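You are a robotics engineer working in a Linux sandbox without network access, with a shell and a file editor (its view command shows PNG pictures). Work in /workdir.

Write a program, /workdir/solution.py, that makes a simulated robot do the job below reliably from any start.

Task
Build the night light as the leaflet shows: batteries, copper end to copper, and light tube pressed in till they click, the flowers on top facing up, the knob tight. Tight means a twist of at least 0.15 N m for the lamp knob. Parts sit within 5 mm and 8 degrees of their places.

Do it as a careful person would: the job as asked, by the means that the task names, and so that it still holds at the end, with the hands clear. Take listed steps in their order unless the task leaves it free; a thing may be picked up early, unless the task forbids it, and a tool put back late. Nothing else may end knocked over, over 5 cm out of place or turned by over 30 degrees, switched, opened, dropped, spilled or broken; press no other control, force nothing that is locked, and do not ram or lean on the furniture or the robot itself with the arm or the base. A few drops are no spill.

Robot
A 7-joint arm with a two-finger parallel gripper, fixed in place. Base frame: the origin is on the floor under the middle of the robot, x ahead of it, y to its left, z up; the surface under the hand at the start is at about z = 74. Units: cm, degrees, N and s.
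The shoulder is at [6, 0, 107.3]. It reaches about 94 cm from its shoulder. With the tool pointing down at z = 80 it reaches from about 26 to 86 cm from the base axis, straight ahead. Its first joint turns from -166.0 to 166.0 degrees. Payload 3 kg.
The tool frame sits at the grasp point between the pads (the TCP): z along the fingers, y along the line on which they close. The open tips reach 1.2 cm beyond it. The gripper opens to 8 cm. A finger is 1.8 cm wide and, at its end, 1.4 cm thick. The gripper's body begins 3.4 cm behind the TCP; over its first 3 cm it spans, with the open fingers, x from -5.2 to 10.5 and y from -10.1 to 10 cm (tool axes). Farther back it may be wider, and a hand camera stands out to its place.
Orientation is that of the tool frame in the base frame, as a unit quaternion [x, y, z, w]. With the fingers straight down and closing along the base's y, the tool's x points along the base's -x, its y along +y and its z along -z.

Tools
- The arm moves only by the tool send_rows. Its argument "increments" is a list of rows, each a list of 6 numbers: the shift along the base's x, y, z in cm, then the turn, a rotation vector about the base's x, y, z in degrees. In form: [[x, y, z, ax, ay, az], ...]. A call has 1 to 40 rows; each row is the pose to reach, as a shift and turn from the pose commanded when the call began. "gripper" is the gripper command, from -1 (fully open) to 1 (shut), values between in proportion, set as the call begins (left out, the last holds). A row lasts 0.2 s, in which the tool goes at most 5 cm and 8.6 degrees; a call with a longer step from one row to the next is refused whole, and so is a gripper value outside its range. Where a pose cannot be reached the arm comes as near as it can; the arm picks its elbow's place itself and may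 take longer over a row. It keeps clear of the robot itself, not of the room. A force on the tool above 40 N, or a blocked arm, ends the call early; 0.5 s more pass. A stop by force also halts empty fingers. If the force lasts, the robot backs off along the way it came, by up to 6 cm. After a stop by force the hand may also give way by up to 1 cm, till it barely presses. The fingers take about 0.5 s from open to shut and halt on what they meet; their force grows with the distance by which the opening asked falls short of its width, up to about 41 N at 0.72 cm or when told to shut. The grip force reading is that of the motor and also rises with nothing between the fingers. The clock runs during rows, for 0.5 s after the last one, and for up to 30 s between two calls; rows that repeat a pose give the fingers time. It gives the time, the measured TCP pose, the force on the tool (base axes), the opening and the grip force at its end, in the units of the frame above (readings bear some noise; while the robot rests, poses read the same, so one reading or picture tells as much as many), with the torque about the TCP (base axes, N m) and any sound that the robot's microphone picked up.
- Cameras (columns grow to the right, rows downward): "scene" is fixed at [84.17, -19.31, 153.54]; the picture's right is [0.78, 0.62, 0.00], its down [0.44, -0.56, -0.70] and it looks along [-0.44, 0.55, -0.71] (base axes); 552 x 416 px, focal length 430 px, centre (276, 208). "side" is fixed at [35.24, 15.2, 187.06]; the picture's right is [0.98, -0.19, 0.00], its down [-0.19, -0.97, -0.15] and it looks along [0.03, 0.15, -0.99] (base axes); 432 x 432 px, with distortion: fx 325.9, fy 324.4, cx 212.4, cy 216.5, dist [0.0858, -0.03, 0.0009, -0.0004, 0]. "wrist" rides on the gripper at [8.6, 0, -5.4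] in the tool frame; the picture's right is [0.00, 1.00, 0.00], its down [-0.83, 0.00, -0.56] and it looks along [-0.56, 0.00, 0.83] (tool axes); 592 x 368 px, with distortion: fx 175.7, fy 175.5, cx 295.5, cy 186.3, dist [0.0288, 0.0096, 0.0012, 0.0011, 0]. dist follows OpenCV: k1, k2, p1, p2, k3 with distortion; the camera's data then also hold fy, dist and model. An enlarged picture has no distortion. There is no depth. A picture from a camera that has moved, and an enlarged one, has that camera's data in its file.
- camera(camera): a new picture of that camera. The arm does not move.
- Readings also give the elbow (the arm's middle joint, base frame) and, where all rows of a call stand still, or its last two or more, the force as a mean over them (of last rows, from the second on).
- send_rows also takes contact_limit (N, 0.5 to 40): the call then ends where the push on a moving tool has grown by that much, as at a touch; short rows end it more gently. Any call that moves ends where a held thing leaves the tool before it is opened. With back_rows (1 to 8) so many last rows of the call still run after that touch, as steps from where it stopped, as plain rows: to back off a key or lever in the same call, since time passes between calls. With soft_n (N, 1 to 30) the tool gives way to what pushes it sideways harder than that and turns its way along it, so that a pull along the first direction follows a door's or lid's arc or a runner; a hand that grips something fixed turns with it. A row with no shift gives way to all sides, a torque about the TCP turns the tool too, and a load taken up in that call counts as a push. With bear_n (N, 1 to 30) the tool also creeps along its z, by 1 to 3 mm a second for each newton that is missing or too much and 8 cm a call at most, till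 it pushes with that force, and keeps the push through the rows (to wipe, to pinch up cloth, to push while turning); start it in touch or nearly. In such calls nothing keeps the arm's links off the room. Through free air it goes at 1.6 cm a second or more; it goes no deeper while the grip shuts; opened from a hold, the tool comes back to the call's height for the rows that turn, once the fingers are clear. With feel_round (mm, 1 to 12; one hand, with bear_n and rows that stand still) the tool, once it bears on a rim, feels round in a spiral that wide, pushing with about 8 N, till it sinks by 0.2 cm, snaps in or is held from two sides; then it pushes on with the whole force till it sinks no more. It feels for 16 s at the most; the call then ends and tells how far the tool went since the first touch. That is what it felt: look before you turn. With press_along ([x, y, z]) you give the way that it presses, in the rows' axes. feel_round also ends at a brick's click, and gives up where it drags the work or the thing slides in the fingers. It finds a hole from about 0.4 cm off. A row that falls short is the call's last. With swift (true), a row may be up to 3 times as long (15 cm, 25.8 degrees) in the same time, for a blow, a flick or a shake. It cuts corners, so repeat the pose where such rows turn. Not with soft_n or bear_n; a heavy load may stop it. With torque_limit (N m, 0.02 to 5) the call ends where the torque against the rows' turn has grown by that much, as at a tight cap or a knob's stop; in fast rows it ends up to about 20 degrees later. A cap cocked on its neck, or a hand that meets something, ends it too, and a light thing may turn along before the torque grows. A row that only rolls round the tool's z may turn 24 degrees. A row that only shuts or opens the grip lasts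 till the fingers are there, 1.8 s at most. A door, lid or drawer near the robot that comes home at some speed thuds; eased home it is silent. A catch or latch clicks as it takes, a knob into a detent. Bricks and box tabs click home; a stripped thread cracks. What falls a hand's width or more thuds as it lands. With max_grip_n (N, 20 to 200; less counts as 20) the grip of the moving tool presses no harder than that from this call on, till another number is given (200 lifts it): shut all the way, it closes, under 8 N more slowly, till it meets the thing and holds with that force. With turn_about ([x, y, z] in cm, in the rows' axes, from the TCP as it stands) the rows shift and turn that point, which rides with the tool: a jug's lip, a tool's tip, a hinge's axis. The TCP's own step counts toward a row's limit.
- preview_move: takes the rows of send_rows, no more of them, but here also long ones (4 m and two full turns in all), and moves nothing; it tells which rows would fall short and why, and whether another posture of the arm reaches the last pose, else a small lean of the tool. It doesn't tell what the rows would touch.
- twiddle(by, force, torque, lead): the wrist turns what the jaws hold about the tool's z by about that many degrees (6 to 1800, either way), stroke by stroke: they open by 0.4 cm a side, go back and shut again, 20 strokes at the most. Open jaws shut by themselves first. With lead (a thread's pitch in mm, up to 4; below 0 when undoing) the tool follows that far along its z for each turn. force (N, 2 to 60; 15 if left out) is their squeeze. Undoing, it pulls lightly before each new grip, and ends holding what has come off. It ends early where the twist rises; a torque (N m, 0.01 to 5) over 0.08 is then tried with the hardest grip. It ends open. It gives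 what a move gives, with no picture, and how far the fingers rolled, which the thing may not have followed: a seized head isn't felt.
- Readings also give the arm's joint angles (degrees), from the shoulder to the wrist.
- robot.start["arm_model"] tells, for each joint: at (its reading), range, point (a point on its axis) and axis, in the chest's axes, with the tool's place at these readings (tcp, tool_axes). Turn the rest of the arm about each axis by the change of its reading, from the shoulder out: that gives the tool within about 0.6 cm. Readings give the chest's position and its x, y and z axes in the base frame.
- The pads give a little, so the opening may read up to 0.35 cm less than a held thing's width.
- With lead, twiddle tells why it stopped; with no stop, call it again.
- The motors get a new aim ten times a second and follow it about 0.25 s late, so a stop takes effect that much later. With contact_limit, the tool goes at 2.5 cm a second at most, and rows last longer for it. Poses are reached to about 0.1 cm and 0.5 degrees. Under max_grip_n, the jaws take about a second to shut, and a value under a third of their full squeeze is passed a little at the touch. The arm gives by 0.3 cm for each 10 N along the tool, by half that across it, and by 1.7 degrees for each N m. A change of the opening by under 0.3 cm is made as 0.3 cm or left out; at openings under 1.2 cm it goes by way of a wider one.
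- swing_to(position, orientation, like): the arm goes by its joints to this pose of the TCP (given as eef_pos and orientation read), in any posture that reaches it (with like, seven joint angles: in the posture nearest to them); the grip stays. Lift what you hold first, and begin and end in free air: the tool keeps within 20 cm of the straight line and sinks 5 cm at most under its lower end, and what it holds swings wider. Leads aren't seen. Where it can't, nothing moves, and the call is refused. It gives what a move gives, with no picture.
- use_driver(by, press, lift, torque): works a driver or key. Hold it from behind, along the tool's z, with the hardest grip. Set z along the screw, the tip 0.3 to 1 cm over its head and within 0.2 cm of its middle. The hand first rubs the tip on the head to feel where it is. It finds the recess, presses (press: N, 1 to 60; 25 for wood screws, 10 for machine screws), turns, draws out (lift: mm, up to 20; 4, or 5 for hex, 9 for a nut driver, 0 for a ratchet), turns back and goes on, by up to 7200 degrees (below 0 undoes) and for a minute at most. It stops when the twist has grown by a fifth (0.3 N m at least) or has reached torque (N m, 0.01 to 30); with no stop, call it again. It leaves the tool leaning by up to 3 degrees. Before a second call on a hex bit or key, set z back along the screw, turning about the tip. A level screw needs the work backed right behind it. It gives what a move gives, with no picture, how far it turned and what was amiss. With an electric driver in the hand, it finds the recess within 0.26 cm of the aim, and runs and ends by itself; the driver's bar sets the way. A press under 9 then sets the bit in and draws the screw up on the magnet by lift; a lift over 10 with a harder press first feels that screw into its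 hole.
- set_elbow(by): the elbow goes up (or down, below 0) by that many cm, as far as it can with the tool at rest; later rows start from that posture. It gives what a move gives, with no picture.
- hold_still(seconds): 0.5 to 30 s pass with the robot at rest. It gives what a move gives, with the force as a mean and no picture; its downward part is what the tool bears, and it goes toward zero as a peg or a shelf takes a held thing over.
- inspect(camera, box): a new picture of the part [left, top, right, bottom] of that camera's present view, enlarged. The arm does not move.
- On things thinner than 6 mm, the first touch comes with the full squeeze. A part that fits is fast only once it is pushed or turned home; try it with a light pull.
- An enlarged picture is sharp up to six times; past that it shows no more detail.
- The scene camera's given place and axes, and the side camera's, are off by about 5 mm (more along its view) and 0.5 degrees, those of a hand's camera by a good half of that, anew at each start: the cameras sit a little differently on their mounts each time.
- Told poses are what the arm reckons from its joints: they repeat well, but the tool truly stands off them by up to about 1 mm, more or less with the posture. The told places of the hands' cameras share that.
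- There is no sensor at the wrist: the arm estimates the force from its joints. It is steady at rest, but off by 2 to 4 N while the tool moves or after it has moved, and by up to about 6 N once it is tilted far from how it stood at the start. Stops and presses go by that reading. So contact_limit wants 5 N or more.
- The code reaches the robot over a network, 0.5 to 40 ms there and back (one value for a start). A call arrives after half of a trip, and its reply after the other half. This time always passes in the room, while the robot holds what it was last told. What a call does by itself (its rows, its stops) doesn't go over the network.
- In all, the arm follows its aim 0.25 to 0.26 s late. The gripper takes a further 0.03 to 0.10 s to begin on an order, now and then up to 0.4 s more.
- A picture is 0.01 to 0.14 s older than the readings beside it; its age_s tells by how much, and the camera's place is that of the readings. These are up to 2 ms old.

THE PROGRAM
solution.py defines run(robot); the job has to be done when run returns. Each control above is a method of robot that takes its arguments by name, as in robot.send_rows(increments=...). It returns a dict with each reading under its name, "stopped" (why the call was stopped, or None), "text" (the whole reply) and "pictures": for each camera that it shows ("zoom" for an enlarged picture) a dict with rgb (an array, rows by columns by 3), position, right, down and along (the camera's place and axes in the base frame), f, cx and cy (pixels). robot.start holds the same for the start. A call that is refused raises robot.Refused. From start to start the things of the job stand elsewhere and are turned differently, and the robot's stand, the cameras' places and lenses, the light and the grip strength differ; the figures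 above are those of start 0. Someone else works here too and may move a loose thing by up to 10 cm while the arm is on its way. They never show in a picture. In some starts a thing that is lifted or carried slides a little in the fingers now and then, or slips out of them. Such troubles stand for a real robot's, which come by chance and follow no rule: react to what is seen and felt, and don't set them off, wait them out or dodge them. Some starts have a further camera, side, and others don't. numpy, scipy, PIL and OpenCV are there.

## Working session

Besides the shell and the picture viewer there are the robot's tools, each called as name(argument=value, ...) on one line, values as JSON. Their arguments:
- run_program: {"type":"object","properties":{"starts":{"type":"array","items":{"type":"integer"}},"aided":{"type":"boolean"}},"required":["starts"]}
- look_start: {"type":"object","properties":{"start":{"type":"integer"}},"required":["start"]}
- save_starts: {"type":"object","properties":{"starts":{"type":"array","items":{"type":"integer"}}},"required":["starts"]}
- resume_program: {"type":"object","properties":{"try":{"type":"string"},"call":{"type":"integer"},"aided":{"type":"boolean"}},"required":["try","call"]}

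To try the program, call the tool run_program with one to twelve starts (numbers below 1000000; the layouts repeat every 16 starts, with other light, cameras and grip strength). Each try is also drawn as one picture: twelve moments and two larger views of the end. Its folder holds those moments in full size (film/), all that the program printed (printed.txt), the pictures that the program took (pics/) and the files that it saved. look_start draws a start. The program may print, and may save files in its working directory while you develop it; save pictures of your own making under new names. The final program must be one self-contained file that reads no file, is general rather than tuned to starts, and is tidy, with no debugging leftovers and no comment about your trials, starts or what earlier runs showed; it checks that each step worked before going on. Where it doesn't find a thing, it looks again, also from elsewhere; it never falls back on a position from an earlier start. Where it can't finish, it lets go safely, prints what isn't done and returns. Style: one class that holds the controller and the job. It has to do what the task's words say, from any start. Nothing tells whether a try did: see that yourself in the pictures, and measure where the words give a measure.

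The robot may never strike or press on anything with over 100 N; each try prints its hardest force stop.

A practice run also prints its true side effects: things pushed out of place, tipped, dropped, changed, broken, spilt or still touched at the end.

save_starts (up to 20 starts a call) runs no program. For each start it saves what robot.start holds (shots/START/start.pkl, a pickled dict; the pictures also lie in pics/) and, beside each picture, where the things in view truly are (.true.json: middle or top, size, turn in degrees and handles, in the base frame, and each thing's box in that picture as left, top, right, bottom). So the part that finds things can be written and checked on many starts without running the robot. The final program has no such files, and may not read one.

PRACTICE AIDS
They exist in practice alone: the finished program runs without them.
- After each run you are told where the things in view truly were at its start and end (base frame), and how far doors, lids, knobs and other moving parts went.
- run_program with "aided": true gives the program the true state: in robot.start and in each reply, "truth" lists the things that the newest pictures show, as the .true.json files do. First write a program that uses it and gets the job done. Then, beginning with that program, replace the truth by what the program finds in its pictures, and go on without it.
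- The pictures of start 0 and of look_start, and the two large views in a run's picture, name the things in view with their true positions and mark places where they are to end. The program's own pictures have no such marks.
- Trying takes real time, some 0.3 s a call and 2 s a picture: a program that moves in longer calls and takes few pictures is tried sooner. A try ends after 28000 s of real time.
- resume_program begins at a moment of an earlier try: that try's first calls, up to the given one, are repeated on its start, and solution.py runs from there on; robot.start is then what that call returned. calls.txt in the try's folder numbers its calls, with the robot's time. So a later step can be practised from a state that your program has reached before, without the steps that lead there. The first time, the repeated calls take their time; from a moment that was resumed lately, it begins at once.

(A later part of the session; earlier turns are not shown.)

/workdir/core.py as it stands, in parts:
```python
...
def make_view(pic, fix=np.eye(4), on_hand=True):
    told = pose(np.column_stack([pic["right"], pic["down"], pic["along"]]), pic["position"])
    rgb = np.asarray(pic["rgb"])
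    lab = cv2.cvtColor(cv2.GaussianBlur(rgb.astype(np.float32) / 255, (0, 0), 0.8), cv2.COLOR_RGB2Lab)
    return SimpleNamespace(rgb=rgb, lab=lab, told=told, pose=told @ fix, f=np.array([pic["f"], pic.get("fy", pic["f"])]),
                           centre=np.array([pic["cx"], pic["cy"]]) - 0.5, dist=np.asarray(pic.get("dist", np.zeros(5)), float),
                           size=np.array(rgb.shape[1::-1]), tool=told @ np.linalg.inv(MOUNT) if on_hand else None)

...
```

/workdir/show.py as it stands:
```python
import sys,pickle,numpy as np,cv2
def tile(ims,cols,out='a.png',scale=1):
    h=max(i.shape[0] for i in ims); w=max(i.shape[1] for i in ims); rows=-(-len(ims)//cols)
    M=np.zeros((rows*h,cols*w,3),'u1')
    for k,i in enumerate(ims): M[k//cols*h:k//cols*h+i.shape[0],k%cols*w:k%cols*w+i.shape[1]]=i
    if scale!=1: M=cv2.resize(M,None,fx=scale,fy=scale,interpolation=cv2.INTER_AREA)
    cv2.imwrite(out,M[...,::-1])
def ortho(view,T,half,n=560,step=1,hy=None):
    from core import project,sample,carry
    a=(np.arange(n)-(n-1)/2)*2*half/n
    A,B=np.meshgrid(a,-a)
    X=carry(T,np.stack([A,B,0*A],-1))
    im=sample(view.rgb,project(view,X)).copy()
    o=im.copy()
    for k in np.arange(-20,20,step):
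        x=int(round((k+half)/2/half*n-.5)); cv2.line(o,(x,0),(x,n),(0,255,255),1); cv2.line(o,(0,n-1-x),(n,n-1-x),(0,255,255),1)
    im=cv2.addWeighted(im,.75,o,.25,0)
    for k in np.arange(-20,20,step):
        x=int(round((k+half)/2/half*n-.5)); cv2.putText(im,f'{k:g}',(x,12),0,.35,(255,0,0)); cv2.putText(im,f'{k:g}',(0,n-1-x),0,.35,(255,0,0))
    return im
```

```bash
cd /workdir; mkdir -p src; cat > src/a_head.py <<'E'
"""Builds the night light: batteries, cover, light tube, five rings and discs, washer, knob.

Every part is found by its colour, measured by fitting its outline in enlarged pictures of the
hand's camera, measured once more in the hand, and checked in its place before the next is fetched.
Lengths are cm, angles degrees, poses 4 x 4 matrices; a part's z is its axis of revolution.
"""
from itertools import product
from types import SimpleNamespace

import cv2
import numpy as np
from scipy.spatial.transform import Rotation

X, Y, Z = np.eye(3)
inv = np.linalg.inv

TABLE, MAT = 74.0, 74.8


# ---------------------------------------------------------------- geometry

def unit(v):
    v = np.asarray(v, float)
    return v / np.maximum(np.linalg.norm(v, axis=-1, keepdims=True), 1e-12)


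def norm(v):
    return float(np.linalg.norm(v))


def angle(a, b):
    return float(np.degrees(np.arccos(np.clip(unit(a) @ unit(b), -1, 1))))


def heading(v):
    return float(np.degrees(np.arctan2(v[1], v[0])))


def turn(axis, degrees):
    return cv2.Rodrigues(unit(axis) * np.radians(degrees))[0]


def turn_onto(a, b):
    """The least rotation that takes the direction a to b."""
    axis = np.cross(a, b)
    if norm(axis) < 1e-9:
        axis = np.cross(a, X if abs(unit(a)[0]) < 0.9 else Y)
    return turn(axis, angle(a, b))


def pose(rotation=None, place=(0, 0, 0)):
    T = np.eye(4)
    if rotation is not None:
        T[:3, :3] = rotation
    T[:3, 3] = place
    return T


def shifted(T, by):
    return pose(T[:3, :3], T[:3, 3] + by)


def nudged(T, x):
    """T shifted by x[:3] and turned by the rotation vector x[3:] (radians), in its own axes."""
    return T @ pose(cv2.Rodrigues(np.asarray(x[3:], float))[0], x[:3])


def carry(T, points):
    return np.asarray(points, float) @ T[:3, :3].T + T[:3, 3]


def circle(radius, height, count):
    a = np.linspace(0, 2 * np.pi, count, endpoint=False)
    return np.c_[radius * np.cos(a), radius * np.sin(a), np.full(count, height)]


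def pointing_down(yaw):
    """The tool's axes with the fingers down and the hand's camera looking toward yaw."""
    return turn(Z, yaw) @ np.diag([-1.0, 1.0, -1.0])


E
cat > src/b_parts.py <<'E'
# ---------------------------------------------------------------- the parts and the hand

def solid(*profile):
    """A solid of revolution. Corners are (radius, height, shows as a line), outer side going up."""
    corners = np.array(profile, float)
    rh = corners[:, :2]
    along = np.roll(rh, -1, axis=0) - rh
    low, high, radius = rh[:, 1].min(), rh[:, 1].max(), rh[:, 0].max()
    section = np.zeros((int((high - low) * 50) + 5, int(radius * 50) + 5), np.uint8)
    cv2.fillPoly(section, [np.round((rh - (0, low)) * 50 + (0, 2)).astype(np.int32)], 1)
    skin = [circle(r, h, max(1, int(9 * r))) for a, d in zip(rh, along)
            for r, h in a + np.outer(np.arange(0, 1, 0.7 / max(norm(d), 0.7)), d)]
    return SimpleNamespace(rh=rh, lined=corners[:, 2] > 0, normals=unit(np.c_[along[:, 1], -along[:, 0]]),
                           low=low, high=high, radius=radius, skin=np.vstack(skin),
                           section=cv2.erode(section, np.ones((5, 5), np.uint8)))


RING = solid((0.85, -0.9, 1), (1.4, -0.88, 1), (1.4, 0.88, 1), (0.85, 0.9, 1), (0.75, 0.8, 1), (0.75, -0.8, 1))
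BATTERY = solid((0, -2.5, 0), (0.7, -2.48, 1), (0.7, 0.9, 1), (0.7, 2.36, 1), (0, 2.38, 0))
COVER = solid((1.1, 0, 0), (5.9, 0, 0), (5.9, 2.1, 0), (5.83, 2.26, 0), (5.6, 2.36, 0), (1.8, 2.7, 0),
              (1.79, 3.82, 1), (1.1, 3.84, 1))
TUBE = solid((0, -12.4, 0), (0.5, -12.4, 0), (0.5, -11.2, 0), (1.3, -11.2, 0), (1.3, -11.0, 1), (0.7, -11.0, 1),
             (0.7, -1.7, 1), (0.7, -0.5, 0), (0.38, 0, 1), (0, 0, 0))
DISC = solid((0.75, -0.06, 1), (6.0, -0.06, 1), (6.0, 0.06, 1), (0.75, 0.06, 1))
WASHER = solid((0.8, -0.1, 1), (1.5, -0.1, 1), (1.5, 0.1, 1), (0.8, 0.1, 1))
KNOB = solid((0.7, -0.95, 1), (1.39, -0.95, 1), (1.39, 0.85, 0), (1.3, 0.95, 1), (0, 0.95, 0), (0, 0.6, 0), (0.7, 0.6, 0))
FOOT = solid((0, 0, 0), (6.1, 0, 0), (6.1, 1.55, 0), (1.05, 1.6, 0), (1.05, 5.48, 1), (0.7, 5.5, 1), (0.53, 5.33, 1),
             (0.53, 4.2, 0), (0, 4.2, 0))

# The hand's camera in the tool frame, as it is told; the true one is measured against the pads.
MOUNT = pose(np.array([[0, -0.8269, -0.5624], [1, 0, 0], [0, -0.5624, 0.8269]]), (8.6, 0, -5.43))

FINGER = [((-0.9, 0, -0.6), (0.9, 1.47, 1.2)), ((-1.05, 0.9, -1.5), (1.05, 2.1, -0.6)),
          ((-1.2, 1.2, -3.4), (1.2, 2.7, -1.5))]
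BODY = [((-2.2, -10.2, -6), (2.2, 10.2, -3.4)), ((-3.2, -10.3, -11.5), (3.2, 10.3, -6)),
        ((-5.4, -1.8, -8.5), (-3, 1.8, -4.5)), ((-4.6, -9.3, -16), (4.6, 10, -11)),
        ((3, -0.7, -10), (8, 0.7, -6.3)), ((7, -1.5, -8.6), (10.8, 1.5, -4.8))]


def hand_boxes(width):
    """Boxes (low corner, high corner) in the tool frame: six for the fingers, then the body's."""
    right = np.array(FINGER, float) + (0, width / 2, 0)
    left = np.sort(right * (1, -1, 1), axis=1)
    return np.concatenate([right, left, BODY])


def box_corners(boxes):
    return np.stack([boxes[:, list(pick), [0, 1, 2]] for pick in product((0, 1), repeat=3)], axis=1)


E
cat > src/c_vision.py <<'E'
# ---------------------------------------------------------------- pictures

def make_view(picture, fix, gain):
    """A picture with its camera; fix corrects the camera's told pose, gain its colour cast."""
    told = pose(np.column_stack([picture["right"], picture["down"], picture["along"]]), picture["position"])
    rgb = cv2.GaussianBlur(np.asarray(picture["rgb"], np.float32) / 255, (0, 0), 0.8)
    rgb = np.clip(rgb * np.float32(gain), 0, 1)
    return SimpleNamespace(
        rgb=rgb, lab=cv2.cvtColor(rgb, cv2.COLOR_RGB2Lab), hsv=cv2.cvtColor(rgb, cv2.COLOR_RGB2HSV),
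        pose=told @ fix, told=told, tool=None, width=8.0, size=np.array(rgb.shape[1::-1]),
        f=np.array([picture["f"], picture.get("fy", picture["f"])]),
        centre=np.array([picture["cx"], picture["cy"]]) - 0.5,
        dist=np.asarray(picture.get("dist", np.zeros(5)), float))


def project(view, points):
    q = (np.asarray(points, float) - view.pose[:3, 3]) @ view.pose[:3, :3]
    xy = np.clip(q[..., :2] / np.maximum(q[..., 2:], 1e-3), -5, 5)
    if view.dist.any():
        k1, k2, p1, p2, k3 = view.dist
        x, y = xy[..., 0], xy[..., 1]
        r2 = x * x + y * y
        g = 1 + r2 * (k1 + r2 * (k2 + r2 * k3))
        xy = np.stack([x * g + 2 * p1 * x * y + p2 * (r2 + 2 * x * x),
                       y * g + p1 * (r2 + 2 * y * y) + 2 * p2 * x * y], axis=-1)
    return xy * view.f + view.centre


def rays(view, pixels):
    xy = (np.asarray(pixels, float).reshape(-1, 2) - view.centre) / view.f
    if view.dist.any():
        xy = cv2.undistortPoints(xy[:, None], np.eye(3), view.dist)[:, 0]
    return unit(np.c_[xy, np.ones(len(xy))] @ view.pose[:3, :3].T)


def at_height(view, pixel, z):
    eye, ray = view.pose[:3, 3], rays(view, pixel)[0]
    return eye + ray * (z - eye[2]) / min(ray[2], -1e-3)


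def pixels_per_cm(view, point):
    return view.f[0] / max((point - view.pose[:3, 3]) @ view.pose[:3, 2], 1.0)


def sample(image, pixels):
    p = np.asarray(pixels, np.float32)
    return cv2.remap(image, p[..., 0], p[..., 1], cv2.INTER_LINEAR, borderMode=cv2.BORDER_REPLICATE)


def in_sight(view, points):
    """Which points lie in the picture and aren't behind the hand."""
    uv = project(view, points)
    seen = np.all((uv > 3) & (uv < view.size - 4), axis=-1)
    if view.tool is not None:
        back = inv(view.tool)
        eye = carry(back, view.pose[:3, 3])
        way = carry(back, points) - eye + 1e-9
        for low, high in hand_boxes(view.width)[:8]:
            a, b = (low - eye) / way, (high - eye) / way
            enter, leave = np.minimum(a, b).max(-1), np.maximum(a, b).min(-1)
            seen &= ~((enter < leave) & (enter < 0.995) & (leave > 0))
    return seen


# hue from, hue to, saturation from, saturation to, value from, value to
COLOURS = {
    "red": (-22, 15, 0.2, 1, 0.12, 1), "orange": (15, 37, 0.56, 1, 0.2, 1), "yellow": (42, 72, 0.25, 1, 0.25, 1),
    "green": (90, 165, 0.2, 1, 0.1, 1), "blue": (214, 250, 0.3, 1, 0.1, 1), "azure": (192, 216, 0.38, 1, 0.15, 1),
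    "copper": (12, 34, 0.5, 1, 0.2, 1), "brass": (35, 56, 0.52, 1, 0.2, 1), "wood": (22, 40, 0.24, 0.56, 0.25, 1),
    "mat": (180, 235, 0.05, 0.33, 0.25, 0.85), "black": (-60, 300, 0, 0.4, 0, 0.36), "white": (-60, 300, 0, 0.17, 0.52, 1),
    "violet": (255, 325, 0.12, 1, 0.25, 1)}


def coloured(view, *colours):
    """1 where the picture has one of these colours."""
    h, s, v = np.moveaxis(view.hsv, -1, 0)
    mask = np.zeros(h.shape, bool)
    for colour in colours:
        h0, h1, s0, s1, v0, v1 = COLOURS[colour]
        mask |= ((h - h0) % 360 <= h1 - h0) & (s >= s0) & (s <= s1) & (v >= v0) & (v <= v1)
    return mask.astype(np.float32)


def share(view, points, *colours):
    """The share of the points in sight that have one of the colours; nan if hardly any are in sight."""
    seen = in_sight(view, points)
    if seen.mean() < 0.25:
        return np.nan
    return float(sample(coloured(view, *colours), project(view, points[seen])[None]).mean())


def plan_grid(middle, half, z, cell):
    a = np.arange(-half, half + 1e-6, cell)
    x, y = np.meshgrid(middle[0] + a, middle[1] + a)
    return np.stack([x, y, np.full(x.shape, z)], axis=-1)


def spots(view, grid, colours, radius):
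    """Places of the grid, best first, where a patch of that radius has the colours and its surround hasn't."""
    cell = grid[0, 1, 0] - grid[0, 0, 0]
    seen = in_sight(view, grid).astype(np.float32)
    mask = sample(coloured(view, *colours), project(view, grid)) * seen
    a = np.arange(-int((1.5 * radius + 2) / cell), int((1.5 * radius + 2) / cell) + 1) * cell
    r = np.hypot(*np.meshgrid(a, a))
    core, rim = (r <= radius).astype(np.float32), ((r > 1.25 * radius + 0.9) & (r <= a[-1])).astype(np.float32)
    worth = cv2.filter2D(mask, -1, core / core.sum() - 1.3 * rim / rim.sum(), borderType=cv2.BORDER_CONSTANT)
    found = []
    while len(found) < 6 and worth.max() > 0.15:
        place = grid[np.unravel_index(worth.argmax(), worth.shape)]
        found.append((float(worth.max()), place))
        worth[np.linalg.norm(grid - place, axis=-1) < 2 * radius + 0.5] = 0
    return found


# ---------------------------------------------------------------- fitting outlines

def outline(shape, T, view):
    """Points and tangents, in the solid's frame, of the edges that it shows to the camera."""
    eye = carry(inv(T), view.pose[:3, 3])
    gap = max(0.13, shape.radius / 16)
    points, tangents = [], []
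    for i, (r, h) in enumerate(shape.rh):
        if r > 0:
            out = circle(1, 0, int(np.clip(6.3 * r / gap, 30, 100)))
            before, after = (nr * (out @ eye - r) + nh * (eye[2] - h) > 0 for nr, nh in shape.normals[[i - 1, i]])
            out = out[(before != after) | (before & shape.lined[i])]
            points.append(out * r + h * Z)
            tangents.append(np.cross(Z, out))
        (nr, nh), (r2, h2) = shape.normals[i], shape.rh[(i + 1) % len(shape.rh)]
        cosine = (nr * r - nh * (eye[2] - h)) / (nr * np.hypot(*eye[:2]) + 1e-9)
        if nr > 0.1 and abs(cosine) < 1 and h2 - h > 0.3:
            count = int(np.clip((h2 - h) / gap, 3, 40))
            s = (np.arange(count)[:, None] + 0.5) / count
            for a in np.arctan2(eye[1], eye[0]) + np.arccos(cosine) * np.array([-1, 1]):
                out = np.array([np.cos(a), np.sin(a), 0])
                start, end = out * r + h * Z, out * r2 + h2 * Z
                points.append(start + s * (end - start))
                tangents.append(np.tile(unit(end - start), (count, 1)))
    points, tangents = np.vstack(points), np.vstack(tangents)
    steps = np.geomspace(0.1, 2 * shape.radius + shape.high - shape.low, 24)
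    walk = points[:, None] + steps[:, None] * unit(eye - points)[:, None]
    cells = np.stack([np.hypot(walk[..., 0], walk[..., 1]) * 50, (walk[..., 2] - shape.low) * 50 + 2], axis=-1)
    keep = ~sample(shape.section, cells).any(axis=1) & in_sight(view, carry(T, points))
    return points[keep], tangents[keep]


def snap(view, points, tangents, reach):
    """The picture's edge across each expected edge point: its pixel, its normal and its clearness."""
    uv = project(view, points)
    along = unit(project(view, points + 0.01 * tangents) - uv)
    across = np.c_[-along[:, 1], along[:, 0]]
    steps = np.arange(-np.ceil(reach) - 2, np.ceil(reach) + 2.5)
    line = uv[:, None] + steps[:, None] * across[:, None]
    profile = sum(sample(view.lab, line + k * along[:, None]) for k in (-1.5, 0, 1.5)) / 3
    slope = np.linalg.norm(profile[:, 2:] - profile[:, :-2], axis=2)
    mid = slope[:, 1:-1]
    peak = (mid >= slope[:, :-2]) & (mid > slope[:, 2:])
    i, k = np.arange(len(uv)), (peak * mid / (mid + 8) * np.exp(-0.7 * (steps[2:-2] / reach) ** 2)).argmax(1)
    a, b, c = slope[i, k], slope[i, k + 1], slope[i, k + 2]
    offset = steps[k + 2] + np.clip(0.5 * (a - c) / np.minimum(a - 2 * b + c, -1e-6), -0.5, 0.5)
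    return uv + offset[:, None] * across, across, peak[i, k] * b ** 2 / (b ** 2 + 9)


def fit(views, edges, start, spread, reach, rounds=8):
    """Moves a thing from the pose start till its edges lie on those of the views.

    edges(T, view) gives its edge points and tangents. spread is how far it may be off along and
    about its own axes, reach how far (cm) its edges may be. Returns the pose and the share of its
    edges that were met.
    """
    x, spread = np.zeros(6), np.r_[spread[:3], np.radians(spread[3:])]
    for part in np.r_[np.linspace(0, 1, rounds - 1), 1]:
        T = nudged(start, x)
        trials = [nudged(start, x + 1e-3 * step) for step in np.diag(spread)]
        rows = []
        for view in views:
            points, tangents = edges(T, view)
            if len(points) < 8:
                continue
            world = carry(T, points)
            scale = pixels_per_cm(view, world.mean(0))
            close = max(1.5, 0.04 * scale)
            span = close * max(reach * scale / close, 1) ** (1 - part)
            found, across, clear = snap(view, world, tangents @ T[:3, :3].T, span)
            uv = project(view, world)
            slopes = [np.sum((project(view, carry(t, points)) - uv) * across, 1) * 1e3 for t in trials]
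            rows.append(np.c_[np.column_stack(slopes) / span, np.sum((uv - found) * across, 1) / span, clear])
        if not rows:
            return start, 0.0
        rows = np.vstack(rows)
        J, miss, clear = rows[:, :6], rows[:, 6], rows[:, 7]
        step = np.zeros(6)
        for width in (1.0, 0.6, 0.4, 0.4):
            weight = clear / (1 + ((miss + J @ step) / width) ** 2) ** 2
            step = -np.linalg.solve(J.T @ (weight[:, None] * J) + np.eye(6), J.T @ (weight * miss) + x / spread)
        x = x + step * spread
    return nudged(start, x), float(np.mean(clear * np.exp(-((miss + J @ step) / 0.8) ** 2)))


def best_fit(views, edges, starts, spread, reach):
    """The best of the fits from several starting poses."""
    rough = sorted((fit(views, edges, T, spread, reach, 6) + (T,) for T in starts), key=lambda f: -f[1])
    fine = [fit(views, edges, T, spread, reach / 2) for T, _, _ in rough[:3]]
    return max(fine + [rough[0][:2]], key=lambda f: f[1])


def edges_of(shape):
    return lambda T, view: outline(shape, T, view)


E
cat > build.sh <<'E'
cd /workdir; cat src/*.py > job.py
E
sh build.sh
cat > fing.py <<'E'
# back-project the pad edges with the multi-view calibrations
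from job import *
import pickle,core
from show import tile
np.set_printoptions(precision=3,suppress=True,linewidth=200)
RES=pickle.load(open('cal1.pkl','rb'))
E=np.array([[(.875,4.97,-.5),(.875,4.97,.65)],[(.875,5.47,-.5),(.875,5.47,.65)],[(.8,4.88,-.63),(-.7,4.88,-.63)],[(.875,4.85,.92),(.875,4.0,.90)],[(-.875,4.75,-.6),(-.875,4.05,-.6)],[(.95,4.93,-.7),(1.1,5.6,-1.85)]])
D=np.array([Y,Y,Y,Z,Z,Y])
ims=[]
for s in (0,3,5,7):
    S=pickle.load(open(f'runs/006_start{s}/shots.pkl','rb')); fix=nudged(np.eye(4),RES[s][:6])
    out=[]
    for k,sg in ((1,-1),(2,1)):
        v=make_view(S[k],fix,1); v.pose=MOUNT@fix; im=S[k]['rgb'].copy()
        for e,d in zip(E,D):
            t=np.linspace(0,1,20)[:,None]; P=(e[0]+t*(e[1]-e[0]))*(1,sg,1); T=np.tile(unit(P[-1]-P[0]),(20,1))
            f,n,c=snap(v,P,T,9); uv=project(v,P); g=np.sum((project(v,P+.01*d*(1,sg,1))-uv)*n,1)/.01
            o=np.sum((f-uv)*n,1)/g; out.append([np.median(o[:7]),np.median(o[-7:])])
            for p in uv: cv2.circle(im,tuple(p.round().astype(int)),1,(255,0,255))
        ims.append(im)
    print(s,np.array(out).reshape(2,-1))
tile(ims[:2],2)
E
python3 fing.py
```

```text
0 [[-0.021 -0.017 -0.021 -0.024 -0.072 -0.072  0.021  0.017  0.01   0.023 -0.016  0.01 ]
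 [-0.025 -0.03  -0.041 -0.052  0.004 -0.095  0.038  0.04   0.013  0.026  0.011  0.037]]
3 [[-0.025 -0.022 -0.025 -0.033 -0.063 -0.057  0.006  0.002 -0.009  0.007  0.005 -0.025]
 [-0.01  -0.016 -0.039 -0.035 -0.071 -0.065  0.026  0.031 -0.004  0.008 -0.001  0.063]]
5 [[-0.002 -0.001 -0.002 -0.006 -0.021 -0.02  -0.023 -0.031 -0.025 -0.012  0.028 -0.004]
 [-0.031 -0.035 -0.047 -0.054 -0.062 -0.057 -0.011 -0.009 -0.039 -0.029  0.009 -0.02 ]]
7 [[ 0.006  0.008  0.01   0.002 -0.038 -0.028  0.014  0.007 -0.003  0.008 -0.101 -0.005]
 [-0.041 -0.046 -0.067 -0.076 -0.064 -0.068 -0.016 -0.012 -0.034 -0.019 -0.028  0.06 ]]
```

View /workdir/a.png

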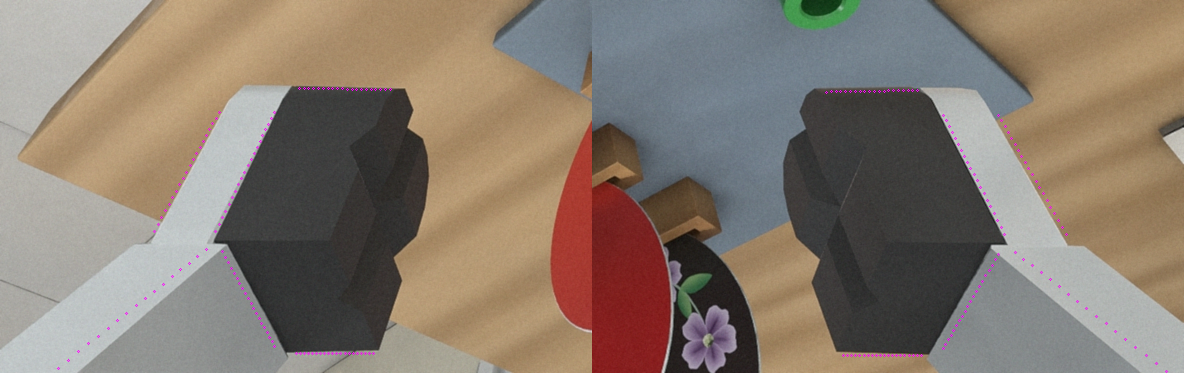

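```bash
cd /workdir && ls && cat build.sh
```

```text
__pycache__
a.png
b.png
build.sh
cal0.py
cal1.pkl
cal1.py
cal2.py
col.py
core.py
data.py
dev0.py
dims.py
fing.py
grid.py
job.py
m0.png
m1.png
mont.py
pics
runs
shots
show.py
solution.py
src
start0
tab.py
cd /workdir; cat src/*.py > job.py
```

```bash
cd /workdir && cat src/a_head.py src/b_parts.py src/c_vision.py
```

```text
"""Builds the night light: batteries, cover, light tube, five rings and discs, washer, knob.

Every part is found by its colour, measured by fitting its outline in enlarged pictures of the
hand's camera, measured once more in the hand, and checked in its place before the next is fetched.
Lengths are cm, angles degrees, poses 4 x 4 matrices; a part's z is its axis of revolution.
"""
from itertools import product
from types import SimpleNamespace

import cv2
import numpy as np
from scipy.spatial.transform import Rotation

X, Y, Z = np.eye(3)
inv = np.linalg.inv

TABLE, MAT = 74.0, 74.8


# ---------------------------------------------------------------- geometry

def unit(v):
    v = np.asarray(v, float)
    return v / np.maximum(np.linalg.norm(v, axis=-1, keepdims=True), 1e-12)


def norm(v):
    return float(np.linalg.norm(v))


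def angle(a, b):
    return float(np.degrees(np.arccos(np.clip(unit(a) @ unit(b), -1, 1))))


def heading(v):
    return float(np.degrees(np.arctan2(v[1], v[0])))


def turn(axis, degrees):
    return cv2.Rodrigues(unit(axis) * np.radians(degrees))[0]


def turn_onto(a, b):
    """The least rotation that takes the direction a to b."""
    axis = np.cross(a, b)
    if norm(axis) < 1e-9:
        axis = np.cross(a, X if abs(unit(a)[0]) < 0.9 else Y)
    return turn(axis, angle(a, b))


def pose(rotation=None, place=(0, 0, 0)):
    T = np.eye(4)
    if rotation is not None:
        T[:3, :3] = rotation
    T[:3, 3] = place
    return T


def shifted(T, by):
    return pose(T[:3, :3], T[:3, 3] + by)


def nudged(T, x):
    """T shifted by x[:3] and turned by the rotation vector x[3:] (radians), in its own axes."""
    return T @ pose(cv2.Rodrigues(np.asarray(x[3:], float))[0], x[:3])


def carry(T, points):
    return np.asarray(points, float) @ T[:3, :3].T + T[:3, 3]


def circle(radius, height, count):
    a = np.linspace(0, 2 * np.pi, count, endpoint=False)
    return np.c_[radius * np.cos(a), radius * np.sin(a), np.full(count, height)]


def pointing_down(yaw):
    """The tool's axes with the fingers down and the hand's camera looking toward yaw."""
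    return turn(Z, yaw) @ np.diag([-1.0, 1.0, -1.0])


# ---------------------------------------------------------------- the parts and the hand

def solid(*profile):
    """A solid of revolution. Corners are (radius, height, shows as a line), outer side going up."""
    corners = np.array(profile, float)
    rh = corners[:, :2]
    along = np.roll(rh, -1, axis=0) - rh
    low, high, radius = rh[:, 1].min(), rh[:, 1].max(), rh[:, 0].max()
    section = np.zeros((int((high - low) * 50) + 5, int(radius * 50) + 5), np.uint8)
    cv2.fillPoly(section, [np.round((rh - (0, low)) * 50 + (0, 2)).astype(np.int32)], 1)
    skin = [circle(r, h, max(1, int(9 * r))) for a, d in zip(rh, along)
            for r, h in a + np.outer(np.arange(0, 1, 0.7 / max(norm(d), 0.7)), d)]
    return SimpleNamespace(rh=rh, lined=corners[:, 2] > 0, normals=unit(np.c_[along[:, 1], -along[:, 0]]),
                           low=low, high=high, radius=radius, skin=np.vstack(skin),
                           section=cv2.erode(section, np.ones((5, 5), np.uint8)))


RING = solid((0.85, -0.9, 1), (1.4, -0.88, 1), (1.4, 0.88, 1), (0.85, 0.9, 1), (0.75, 0.8, 1), (0.75, -0.8, 1))
BATTERY = solid((0, -2.5, 0), (0.7, -2.48, 1), (0.7, 0.9, 1), (0.7, 2.36, 1), (0, 2.38, 0))
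COVER = solid((1.1, 0, 0), (5.9, 0, 0), (5.9, 2.1, 0), (5.83, 2.26, 0), (5.6, 2.36, 0), (1.8, 2.7, 0),
              (1.79, 3.82, 1), (1.1, 3.84, 1))
TUBE = solid((0, -12.4, 0), (0.5, -12.4, 0), (0.5, -11.2, 0), (1.3, -11.2, 0), (1.3, -11.0, 1), (0.7, -11.0, 1),
             (0.7, -1.7, 1), (0.7, -0.5, 0), (0.38, 0, 1), (0, 0, 0))
DISC = solid((0.75, -0.06, 1), (6.0, -0.06, 1), (6.0, 0.06, 1), (0.75, 0.06, 1))
WASHER = solid((0.8, -0.1, 1), (1.5, -0.1, 1), (1.5, 0.1, 1), (0.8, 0.1, 1))
KNOB = solid((0.7, -0.95, 1), (1.39, -0.95, 1), (1.39, 0.85, 0), (1.3, 0.95, 1), (0, 0.95, 0), (0, 0.6, 0), (0.7, 0.6, 0))
FOOT = solid((0, 0, 0), (6.1, 0, 0), (6.1, 1.55, 0), (1.05, 1.6, 0), (1.05, 5.48, 1), (0.7, 5.5, 1), (0.53, 5.33, 1),
             (0.53, 4.2, 0), (0, 4.2, 0))

# The hand's camera in the tool frame, as it is told; the true one is measured against the pads.
MOUNT = pose(np.array([[0, -0.8269, -0.5624], [1, 0, 0], [0, -0.5624, 0.8269]]), (8.6, 0, -5.43))

FINGER = [((-0.9, 0, -0.6), (0.9, 1.47, 1.2)), ((-1.05, 0.9, -1.5), (1.05, 2.1, -0.6)),
          ((-1.2, 1.2, -3.4), (1.2, 2.7, -1.5))]
BODY = [((-2.2, -10.2, -6), (2.2, 10.2, -3.4)), ((-3.2, -10.3, -11.5), (3.2, 10.3, -6)),
        ((-5.4, -1.8, -8.5), (-3, 1.8, -4.5)), ((-4.6, -9.3, -16), (4.6, 10, -11)),
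        ((3, -0.7, -10), (8, 0.7, -6.3)), ((7, -1.5, -8.6), (10.8, 1.5, -4.8))]


def hand_boxes(width):
    """Boxes (low corner, high corner) in the tool frame: six for the fingers, then the body's."""
    right = np.array(FINGER, float) + (0, width / 2, 0)
    left = np.sort(right * (1, -1, 1), axis=1)
    return np.concatenate([right, left, BODY])


def box_corners(boxes):
    return np.stack([boxes[:, list(pick), [0, 1, 2]] for pick in product((0, 1), repeat=3)], axis=1)


# ---------------------------------------------------------------- pictures

def make_view(picture, fix, gain):
    """A picture with its camera; fix corrects the camera's told pose, gain its colour cast."""
    told = pose(np.column_stack([picture["right"], picture["down"], picture["along"]]), picture["position"])
    rgb = cv2.GaussianBlur(np.asarray(picture["rgb"], np.float32) / 255, (0, 0), 0.8)
    rgb = np.clip(rgb * np.float32(gain), 0, 1)
    return SimpleNamespace(
        rgb=rgb, lab=cv2.cvtColor(rgb, cv2.COLOR_RGB2Lab), hsv=cv2.cvtColor(rgb, cv2.COLOR_RGB2HSV),
        pose=told @ fix, told=told, tool=None, width=8.0, size=np.array(rgb.shape[1::-1]),
        f=np.array([picture["f"], picture.get("fy", picture["f"])]),
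        centre=np.array([picture["cx"], picture["cy"]]) - 0.5,
        dist=np.asarray(picture.get("dist", np.zeros(5)), float))


def project(view, points):
    q = (np.asarray(points, float) - view.pose[:3, 3]) @ view.pose[:3, :3]
    xy = np.clip(q[..., :2] / np.maximum(q[..., 2:], 1e-3), -5, 5)
    if view.dist.any():
        k1, k2, p1, p2, k3 = view.dist
        x, y = xy[..., 0], xy[..., 1]
        r2 = x * x + y * y
        g = 1 + r2 * (k1 + r2 * (k2 + r2 * k3))
        xy = np.stack([x * g + 2 * p1 * x * y + p2 * (r2 + 2 * x * x),
                       y * g + p1 * (r2 + 2 * y * y) + 2 * p2 * x * y], axis=-1)
    return xy * view.f + view.centre


def rays(view, pixels):
    xy = (np.asarray(pixels, float).reshape(-1, 2) - view.centre) / view.f
    if view.dist.any():
        xy = cv2.undistortPoints(xy[:, None], np.eye(3), view.dist)[:, 0]
    return unit(np.c_[xy, np.ones(len(xy))] @ view.pose[:3, :3].T)


def at_height(view, pixel, z):
    eye, ray = view.pose[:3, 3], rays(view, pixel)[0]
    return eye + ray * (z - eye[2]) / min(ray[2], -1e-3)


def pixels_per_cm(view, point):
    return view.f[0] / max((point - view.pose[:3, 3]) @ view.pose[:3, 2], 1.0)


def sample(image, pixels):
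    p = np.asarray(pixels, np.float32)
    return cv2.remap(image, p[..., 0], p[..., 1], cv2.INTER_LINEAR, borderMode=cv2.BORDER_REPLICATE)


def in_sight(view, points):
    """Which points lie in the picture and aren't behind the hand."""
    uv = project(view, points)
    seen = np.all((uv > 3) & (uv < view.size - 4), axis=-1)
    if view.tool is not None:
        back = inv(view.tool)
        eye = carry(back, view.pose[:3, 3])
        way = carry(back, points) - eye + 1e-9
        for low, high in hand_boxes(view.width)[:8]:
            a, b = (low - eye) / way, (high - eye) / way
            enter, leave = np.minimum(a, b).max(-1), np.maximum(a, b).min(-1)
            seen &= ~((enter < leave) & (enter < 0.995) & (leave > 0))
    return seen


# hue from, hue to, saturation from, saturation to, value from, value to
COLOURS = {
    "red": (-22, 15, 0.2, 1, 0.12, 1), "orange": (15, 37, 0.56, 1, 0.2, 1), "yellow": (42, 72, 0.25, 1, 0.25, 1),
    "green": (90, 165, 0.2, 1, 0.1, 1), "blue": (214, 250, 0.3, 1, 0.1, 1), "azure": (192, 216, 0.38, 1, 0.15, 1),
    "copper": (12, 34, 0.5, 1, 0.2, 1), "brass": (35, 56, 0.52, 1, 0.2, 1), "wood": (22, 40, 0.24, 0.56, 0.25, 1),
    "mat": (180, 235, 0.05, 0.33, 0.25, 0.85), "black": (-60, 300, 0, 0.4, 0, 0.36), "white": (-60, 300, 0, 0.17, 0.52, 1),
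    "violet": (255, 325, 0.12, 1, 0.25, 1)}


def coloured(view, *colours):
    """1 where the picture has one of these colours."""
    h, s, v = np.moveaxis(view.hsv, -1, 0)
    mask = np.zeros(h.shape, bool)
    for colour in colours:
        h0, h1, s0, s1, v0, v1 = COLOURS[colour]
        mask |= ((h - h0) % 360 <= h1 - h0) & (s >= s0) & (s <= s1) & (v >= v0) & (v <= v1)
    return mask.astype(np.float32)


def share(view, points, *colours):
    """The share of the points in sight that have one of the colours; nan if hardly any are in sight."""
    seen = in_sight(view, points)
    if seen.mean() < 0.25:
        return np.nan
    return float(sample(coloured(view, *colours), project(view, points[seen])[None]).mean())


def plan_grid(middle, half, z, cell):
    a = np.arange(-half, half + 1e-6, cell)
    x, y = np.meshgrid(middle[0] + a, middle[1] + a)
    return np.stack([x, y, np.full(x.shape, z)], axis=-1)


def spots(view, grid, colours, radius):
    """Places of the grid, best first, where a patch of that radius has the colours and its surround hasn't."""
    cell = grid[0, 1, 0] - grid[0, 0, 0]
    seen = in_sight(view, grid).astype(np.float32)
    mask = sample(coloured(view, *colours), project(view, grid)) * seen
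    a = np.arange(-int((1.5 * radius + 2) / cell), int((1.5 * radius + 2) / cell) + 1) * cell
    r = np.hypot(*np.meshgrid(a, a))
    core, rim = (r <= radius).astype(np.float32), ((r > 1.25 * radius + 0.9) & (r <= a[-1])).astype(np.float32)
    worth = cv2.filter2D(mask, -1, core / core.sum() - 1.3 * rim / rim.sum(), borderType=cv2.BORDER_CONSTANT)
    found = []
    while len(found) < 6 and worth.max() > 0.15:
        place = grid[np.unravel_index(worth.argmax(), worth.shape)]
        found.append((float(worth.max()), place))
        worth[np.linalg.norm(grid - place, axis=-1) < 2 * radius + 0.5] = 0
    return found


# ---------------------------------------------------------------- fitting outlines

def outline(shape, T, view):
    """Points and tangents, in the solid's frame, of the edges that it shows to the camera."""
    eye = carry(inv(T), view.pose[:3, 3])
    gap = max(0.13, shape.radius / 16)
    points, tangents = [], []
    for i, (r, h) in enumerate(shape.rh):
        if r > 0:
            out = circle(1, 0, int(np.clip(6.3 * r / gap, 30, 100)))
            before, after = (nr * (out @ eye - r) + nh * (eye[2] - h) > 0 for nr, nh in shape.normals[[i - 1, i]])
            out = out[(before != after) | (before & shape.lined[i])]
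            points.append(out * r + h * Z)
            tangents.append(np.cross(Z, out))
        (nr, nh), (r2, h2) = shape.normals[i], shape.rh[(i + 1) % len(shape.rh)]
        cosine = (nr * r - nh * (eye[2] - h)) / (nr * np.hypot(*eye[:2]) + 1e-9)
        if nr > 0.1 and abs(cosine) < 1 and h2 - h > 0.3:
            count = int(np.clip((h2 - h) / gap, 3, 40))
            s = (np.arange(count)[:, None] + 0.5) / count
            for a in np.arctan2(eye[1], eye[0]) + np.arccos(cosine) * np.array([-1, 1]):
                out = np.array([np.cos(a), np.sin(a), 0])
                start, end = out * r + h * Z, out * r2 + h2 * Z
                points.append(start + s * (end - start))
                tangents.append(np.tile(unit(end - start), (count, 1)))
    points, tangents = np.vstack(points), np.vstack(tangents)
    steps = np.geomspace(0.1, 2 * shape.radius + shape.high - shape.low, 24)
    walk = points[:, None] + steps[:, None] * unit(eye - points)[:, None]
    cells = np.stack([np.hypot(walk[..., 0], walk[..., 1]) * 50, (walk[..., 2] - shape.low) * 50 + 2], axis=-1)
    keep = ~sample(shape.section, cells).any(axis=1) & in_sight(view, carry(T, points))
    return points[keep], tangents[keep]


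def snap(view, points, tangents, reach):
    """The picture's edge across each expected edge point: its pixel, its normal and its clearness."""
    uv = project(view, points)
    along = unit(project(view, points + 0.01 * tangents) - uv)
    across = np.c_[-along[:, 1], along[:, 0]]
    steps = np.arange(-np.ceil(reach) - 2, np.ceil(reach) + 2.5)
    line = uv[:, None] + steps[:, None] * across[:, None]
    profile = sum(sample(view.lab, line + k * along[:, None]) for k in (-1.5, 0, 1.5)) / 3
    slope = np.linalg.norm(profile[:, 2:] - profile[:, :-2], axis=2)
    mid = slope[:, 1:-1]
    peak = (mid >= slope[:, :-2]) & (mid > slope[:, 2:])
    i, k = np.arange(len(uv)), (peak * mid / (mid + 8) * np.exp(-0.7 * (steps[2:-2] / reach) ** 2)).argmax(1)
    a, b, c = slope[i, k], slope[i, k + 1], slope[i, k + 2]
    offset = steps[k + 2] + np.clip(0.5 * (a - c) / np.minimum(a - 2 * b + c, -1e-6), -0.5, 0.5)
    return uv + offset[:, None] * across, across, peak[i, k] * b ** 2 / (b ** 2 + 9)


def fit(views, edges, start, spread, reach, rounds=8):
    """Moves a thing from the pose start till its edges lie on those of the views.

    edges(T, view) gives its edge points and tangents. spread is how far it may be off along and
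    about its own axes, reach how far (cm) its edges may be. Returns the pose and the share of its
    edges that were met.
    """
    x, spread = np.zeros(6), np.r_[spread[:3], np.radians(spread[3:])]
    for part in np.r_[np.linspace(0, 1, rounds - 1), 1]:
        T = nudged(start, x)
        trials = [nudged(start, x + 1e-3 * step) for step in np.diag(spread)]
        rows = []
        for view in views:
            points, tangents = edges(T, view)
            if len(points) < 8:
                continue
            world = carry(T, points)
            scale = pixels_per_cm(view, world.mean(0))
            close = max(1.5, 0.04 * scale)
            span = close * max(reach * scale / close, 1) ** (1 - part)
            found, across, clear = snap(view, world, tangents @ T[:3, :3].T, span)
            uv = project(view, world)
            slopes = [np.sum((project(view, carry(t, points)) - uv) * across, 1) * 1e3 for t in trials]
            rows.append(np.c_[np.column_stack(slopes) / span, np.sum((uv - found) * across, 1) / span, clear])
        if not rows:
            return start, 0.0
        rows = np.vstack(rows)
        J, miss, clear = rows[:, :6], rows[:, 6], rows[:, 7]
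        step = np.zeros(6)
        for width in (1.0, 0.6, 0.4, 0.4):
            weight = clear / (1 + ((miss + J @ step) / width) ** 2) ** 2
            step = -np.linalg.solve(J.T @ (weight[:, None] * J) + np.eye(6), J.T @ (weight * miss) + x / spread)
        x = x + step * spread
    return nudged(start, x), float(np.mean(clear * np.exp(-((miss + J @ step) / 0.8) ** 2)))


def best_fit(views, edges, starts, spread, reach):
    """The best of the fits from several starting poses."""
    rough = sorted((fit(views, edges, T, spread, reach, 6) + (T,) for T in starts), key=lambda f: -f[1])
    fine = [fit(views, edges, T, spread, reach / 2) for T, _, _ in rough[:3]]
    return max(fine + [rough[0][:2]], key=lambda f: f[1])


def edges_of(shape):
    return lambda T, view: outline(shape, T, view)
```

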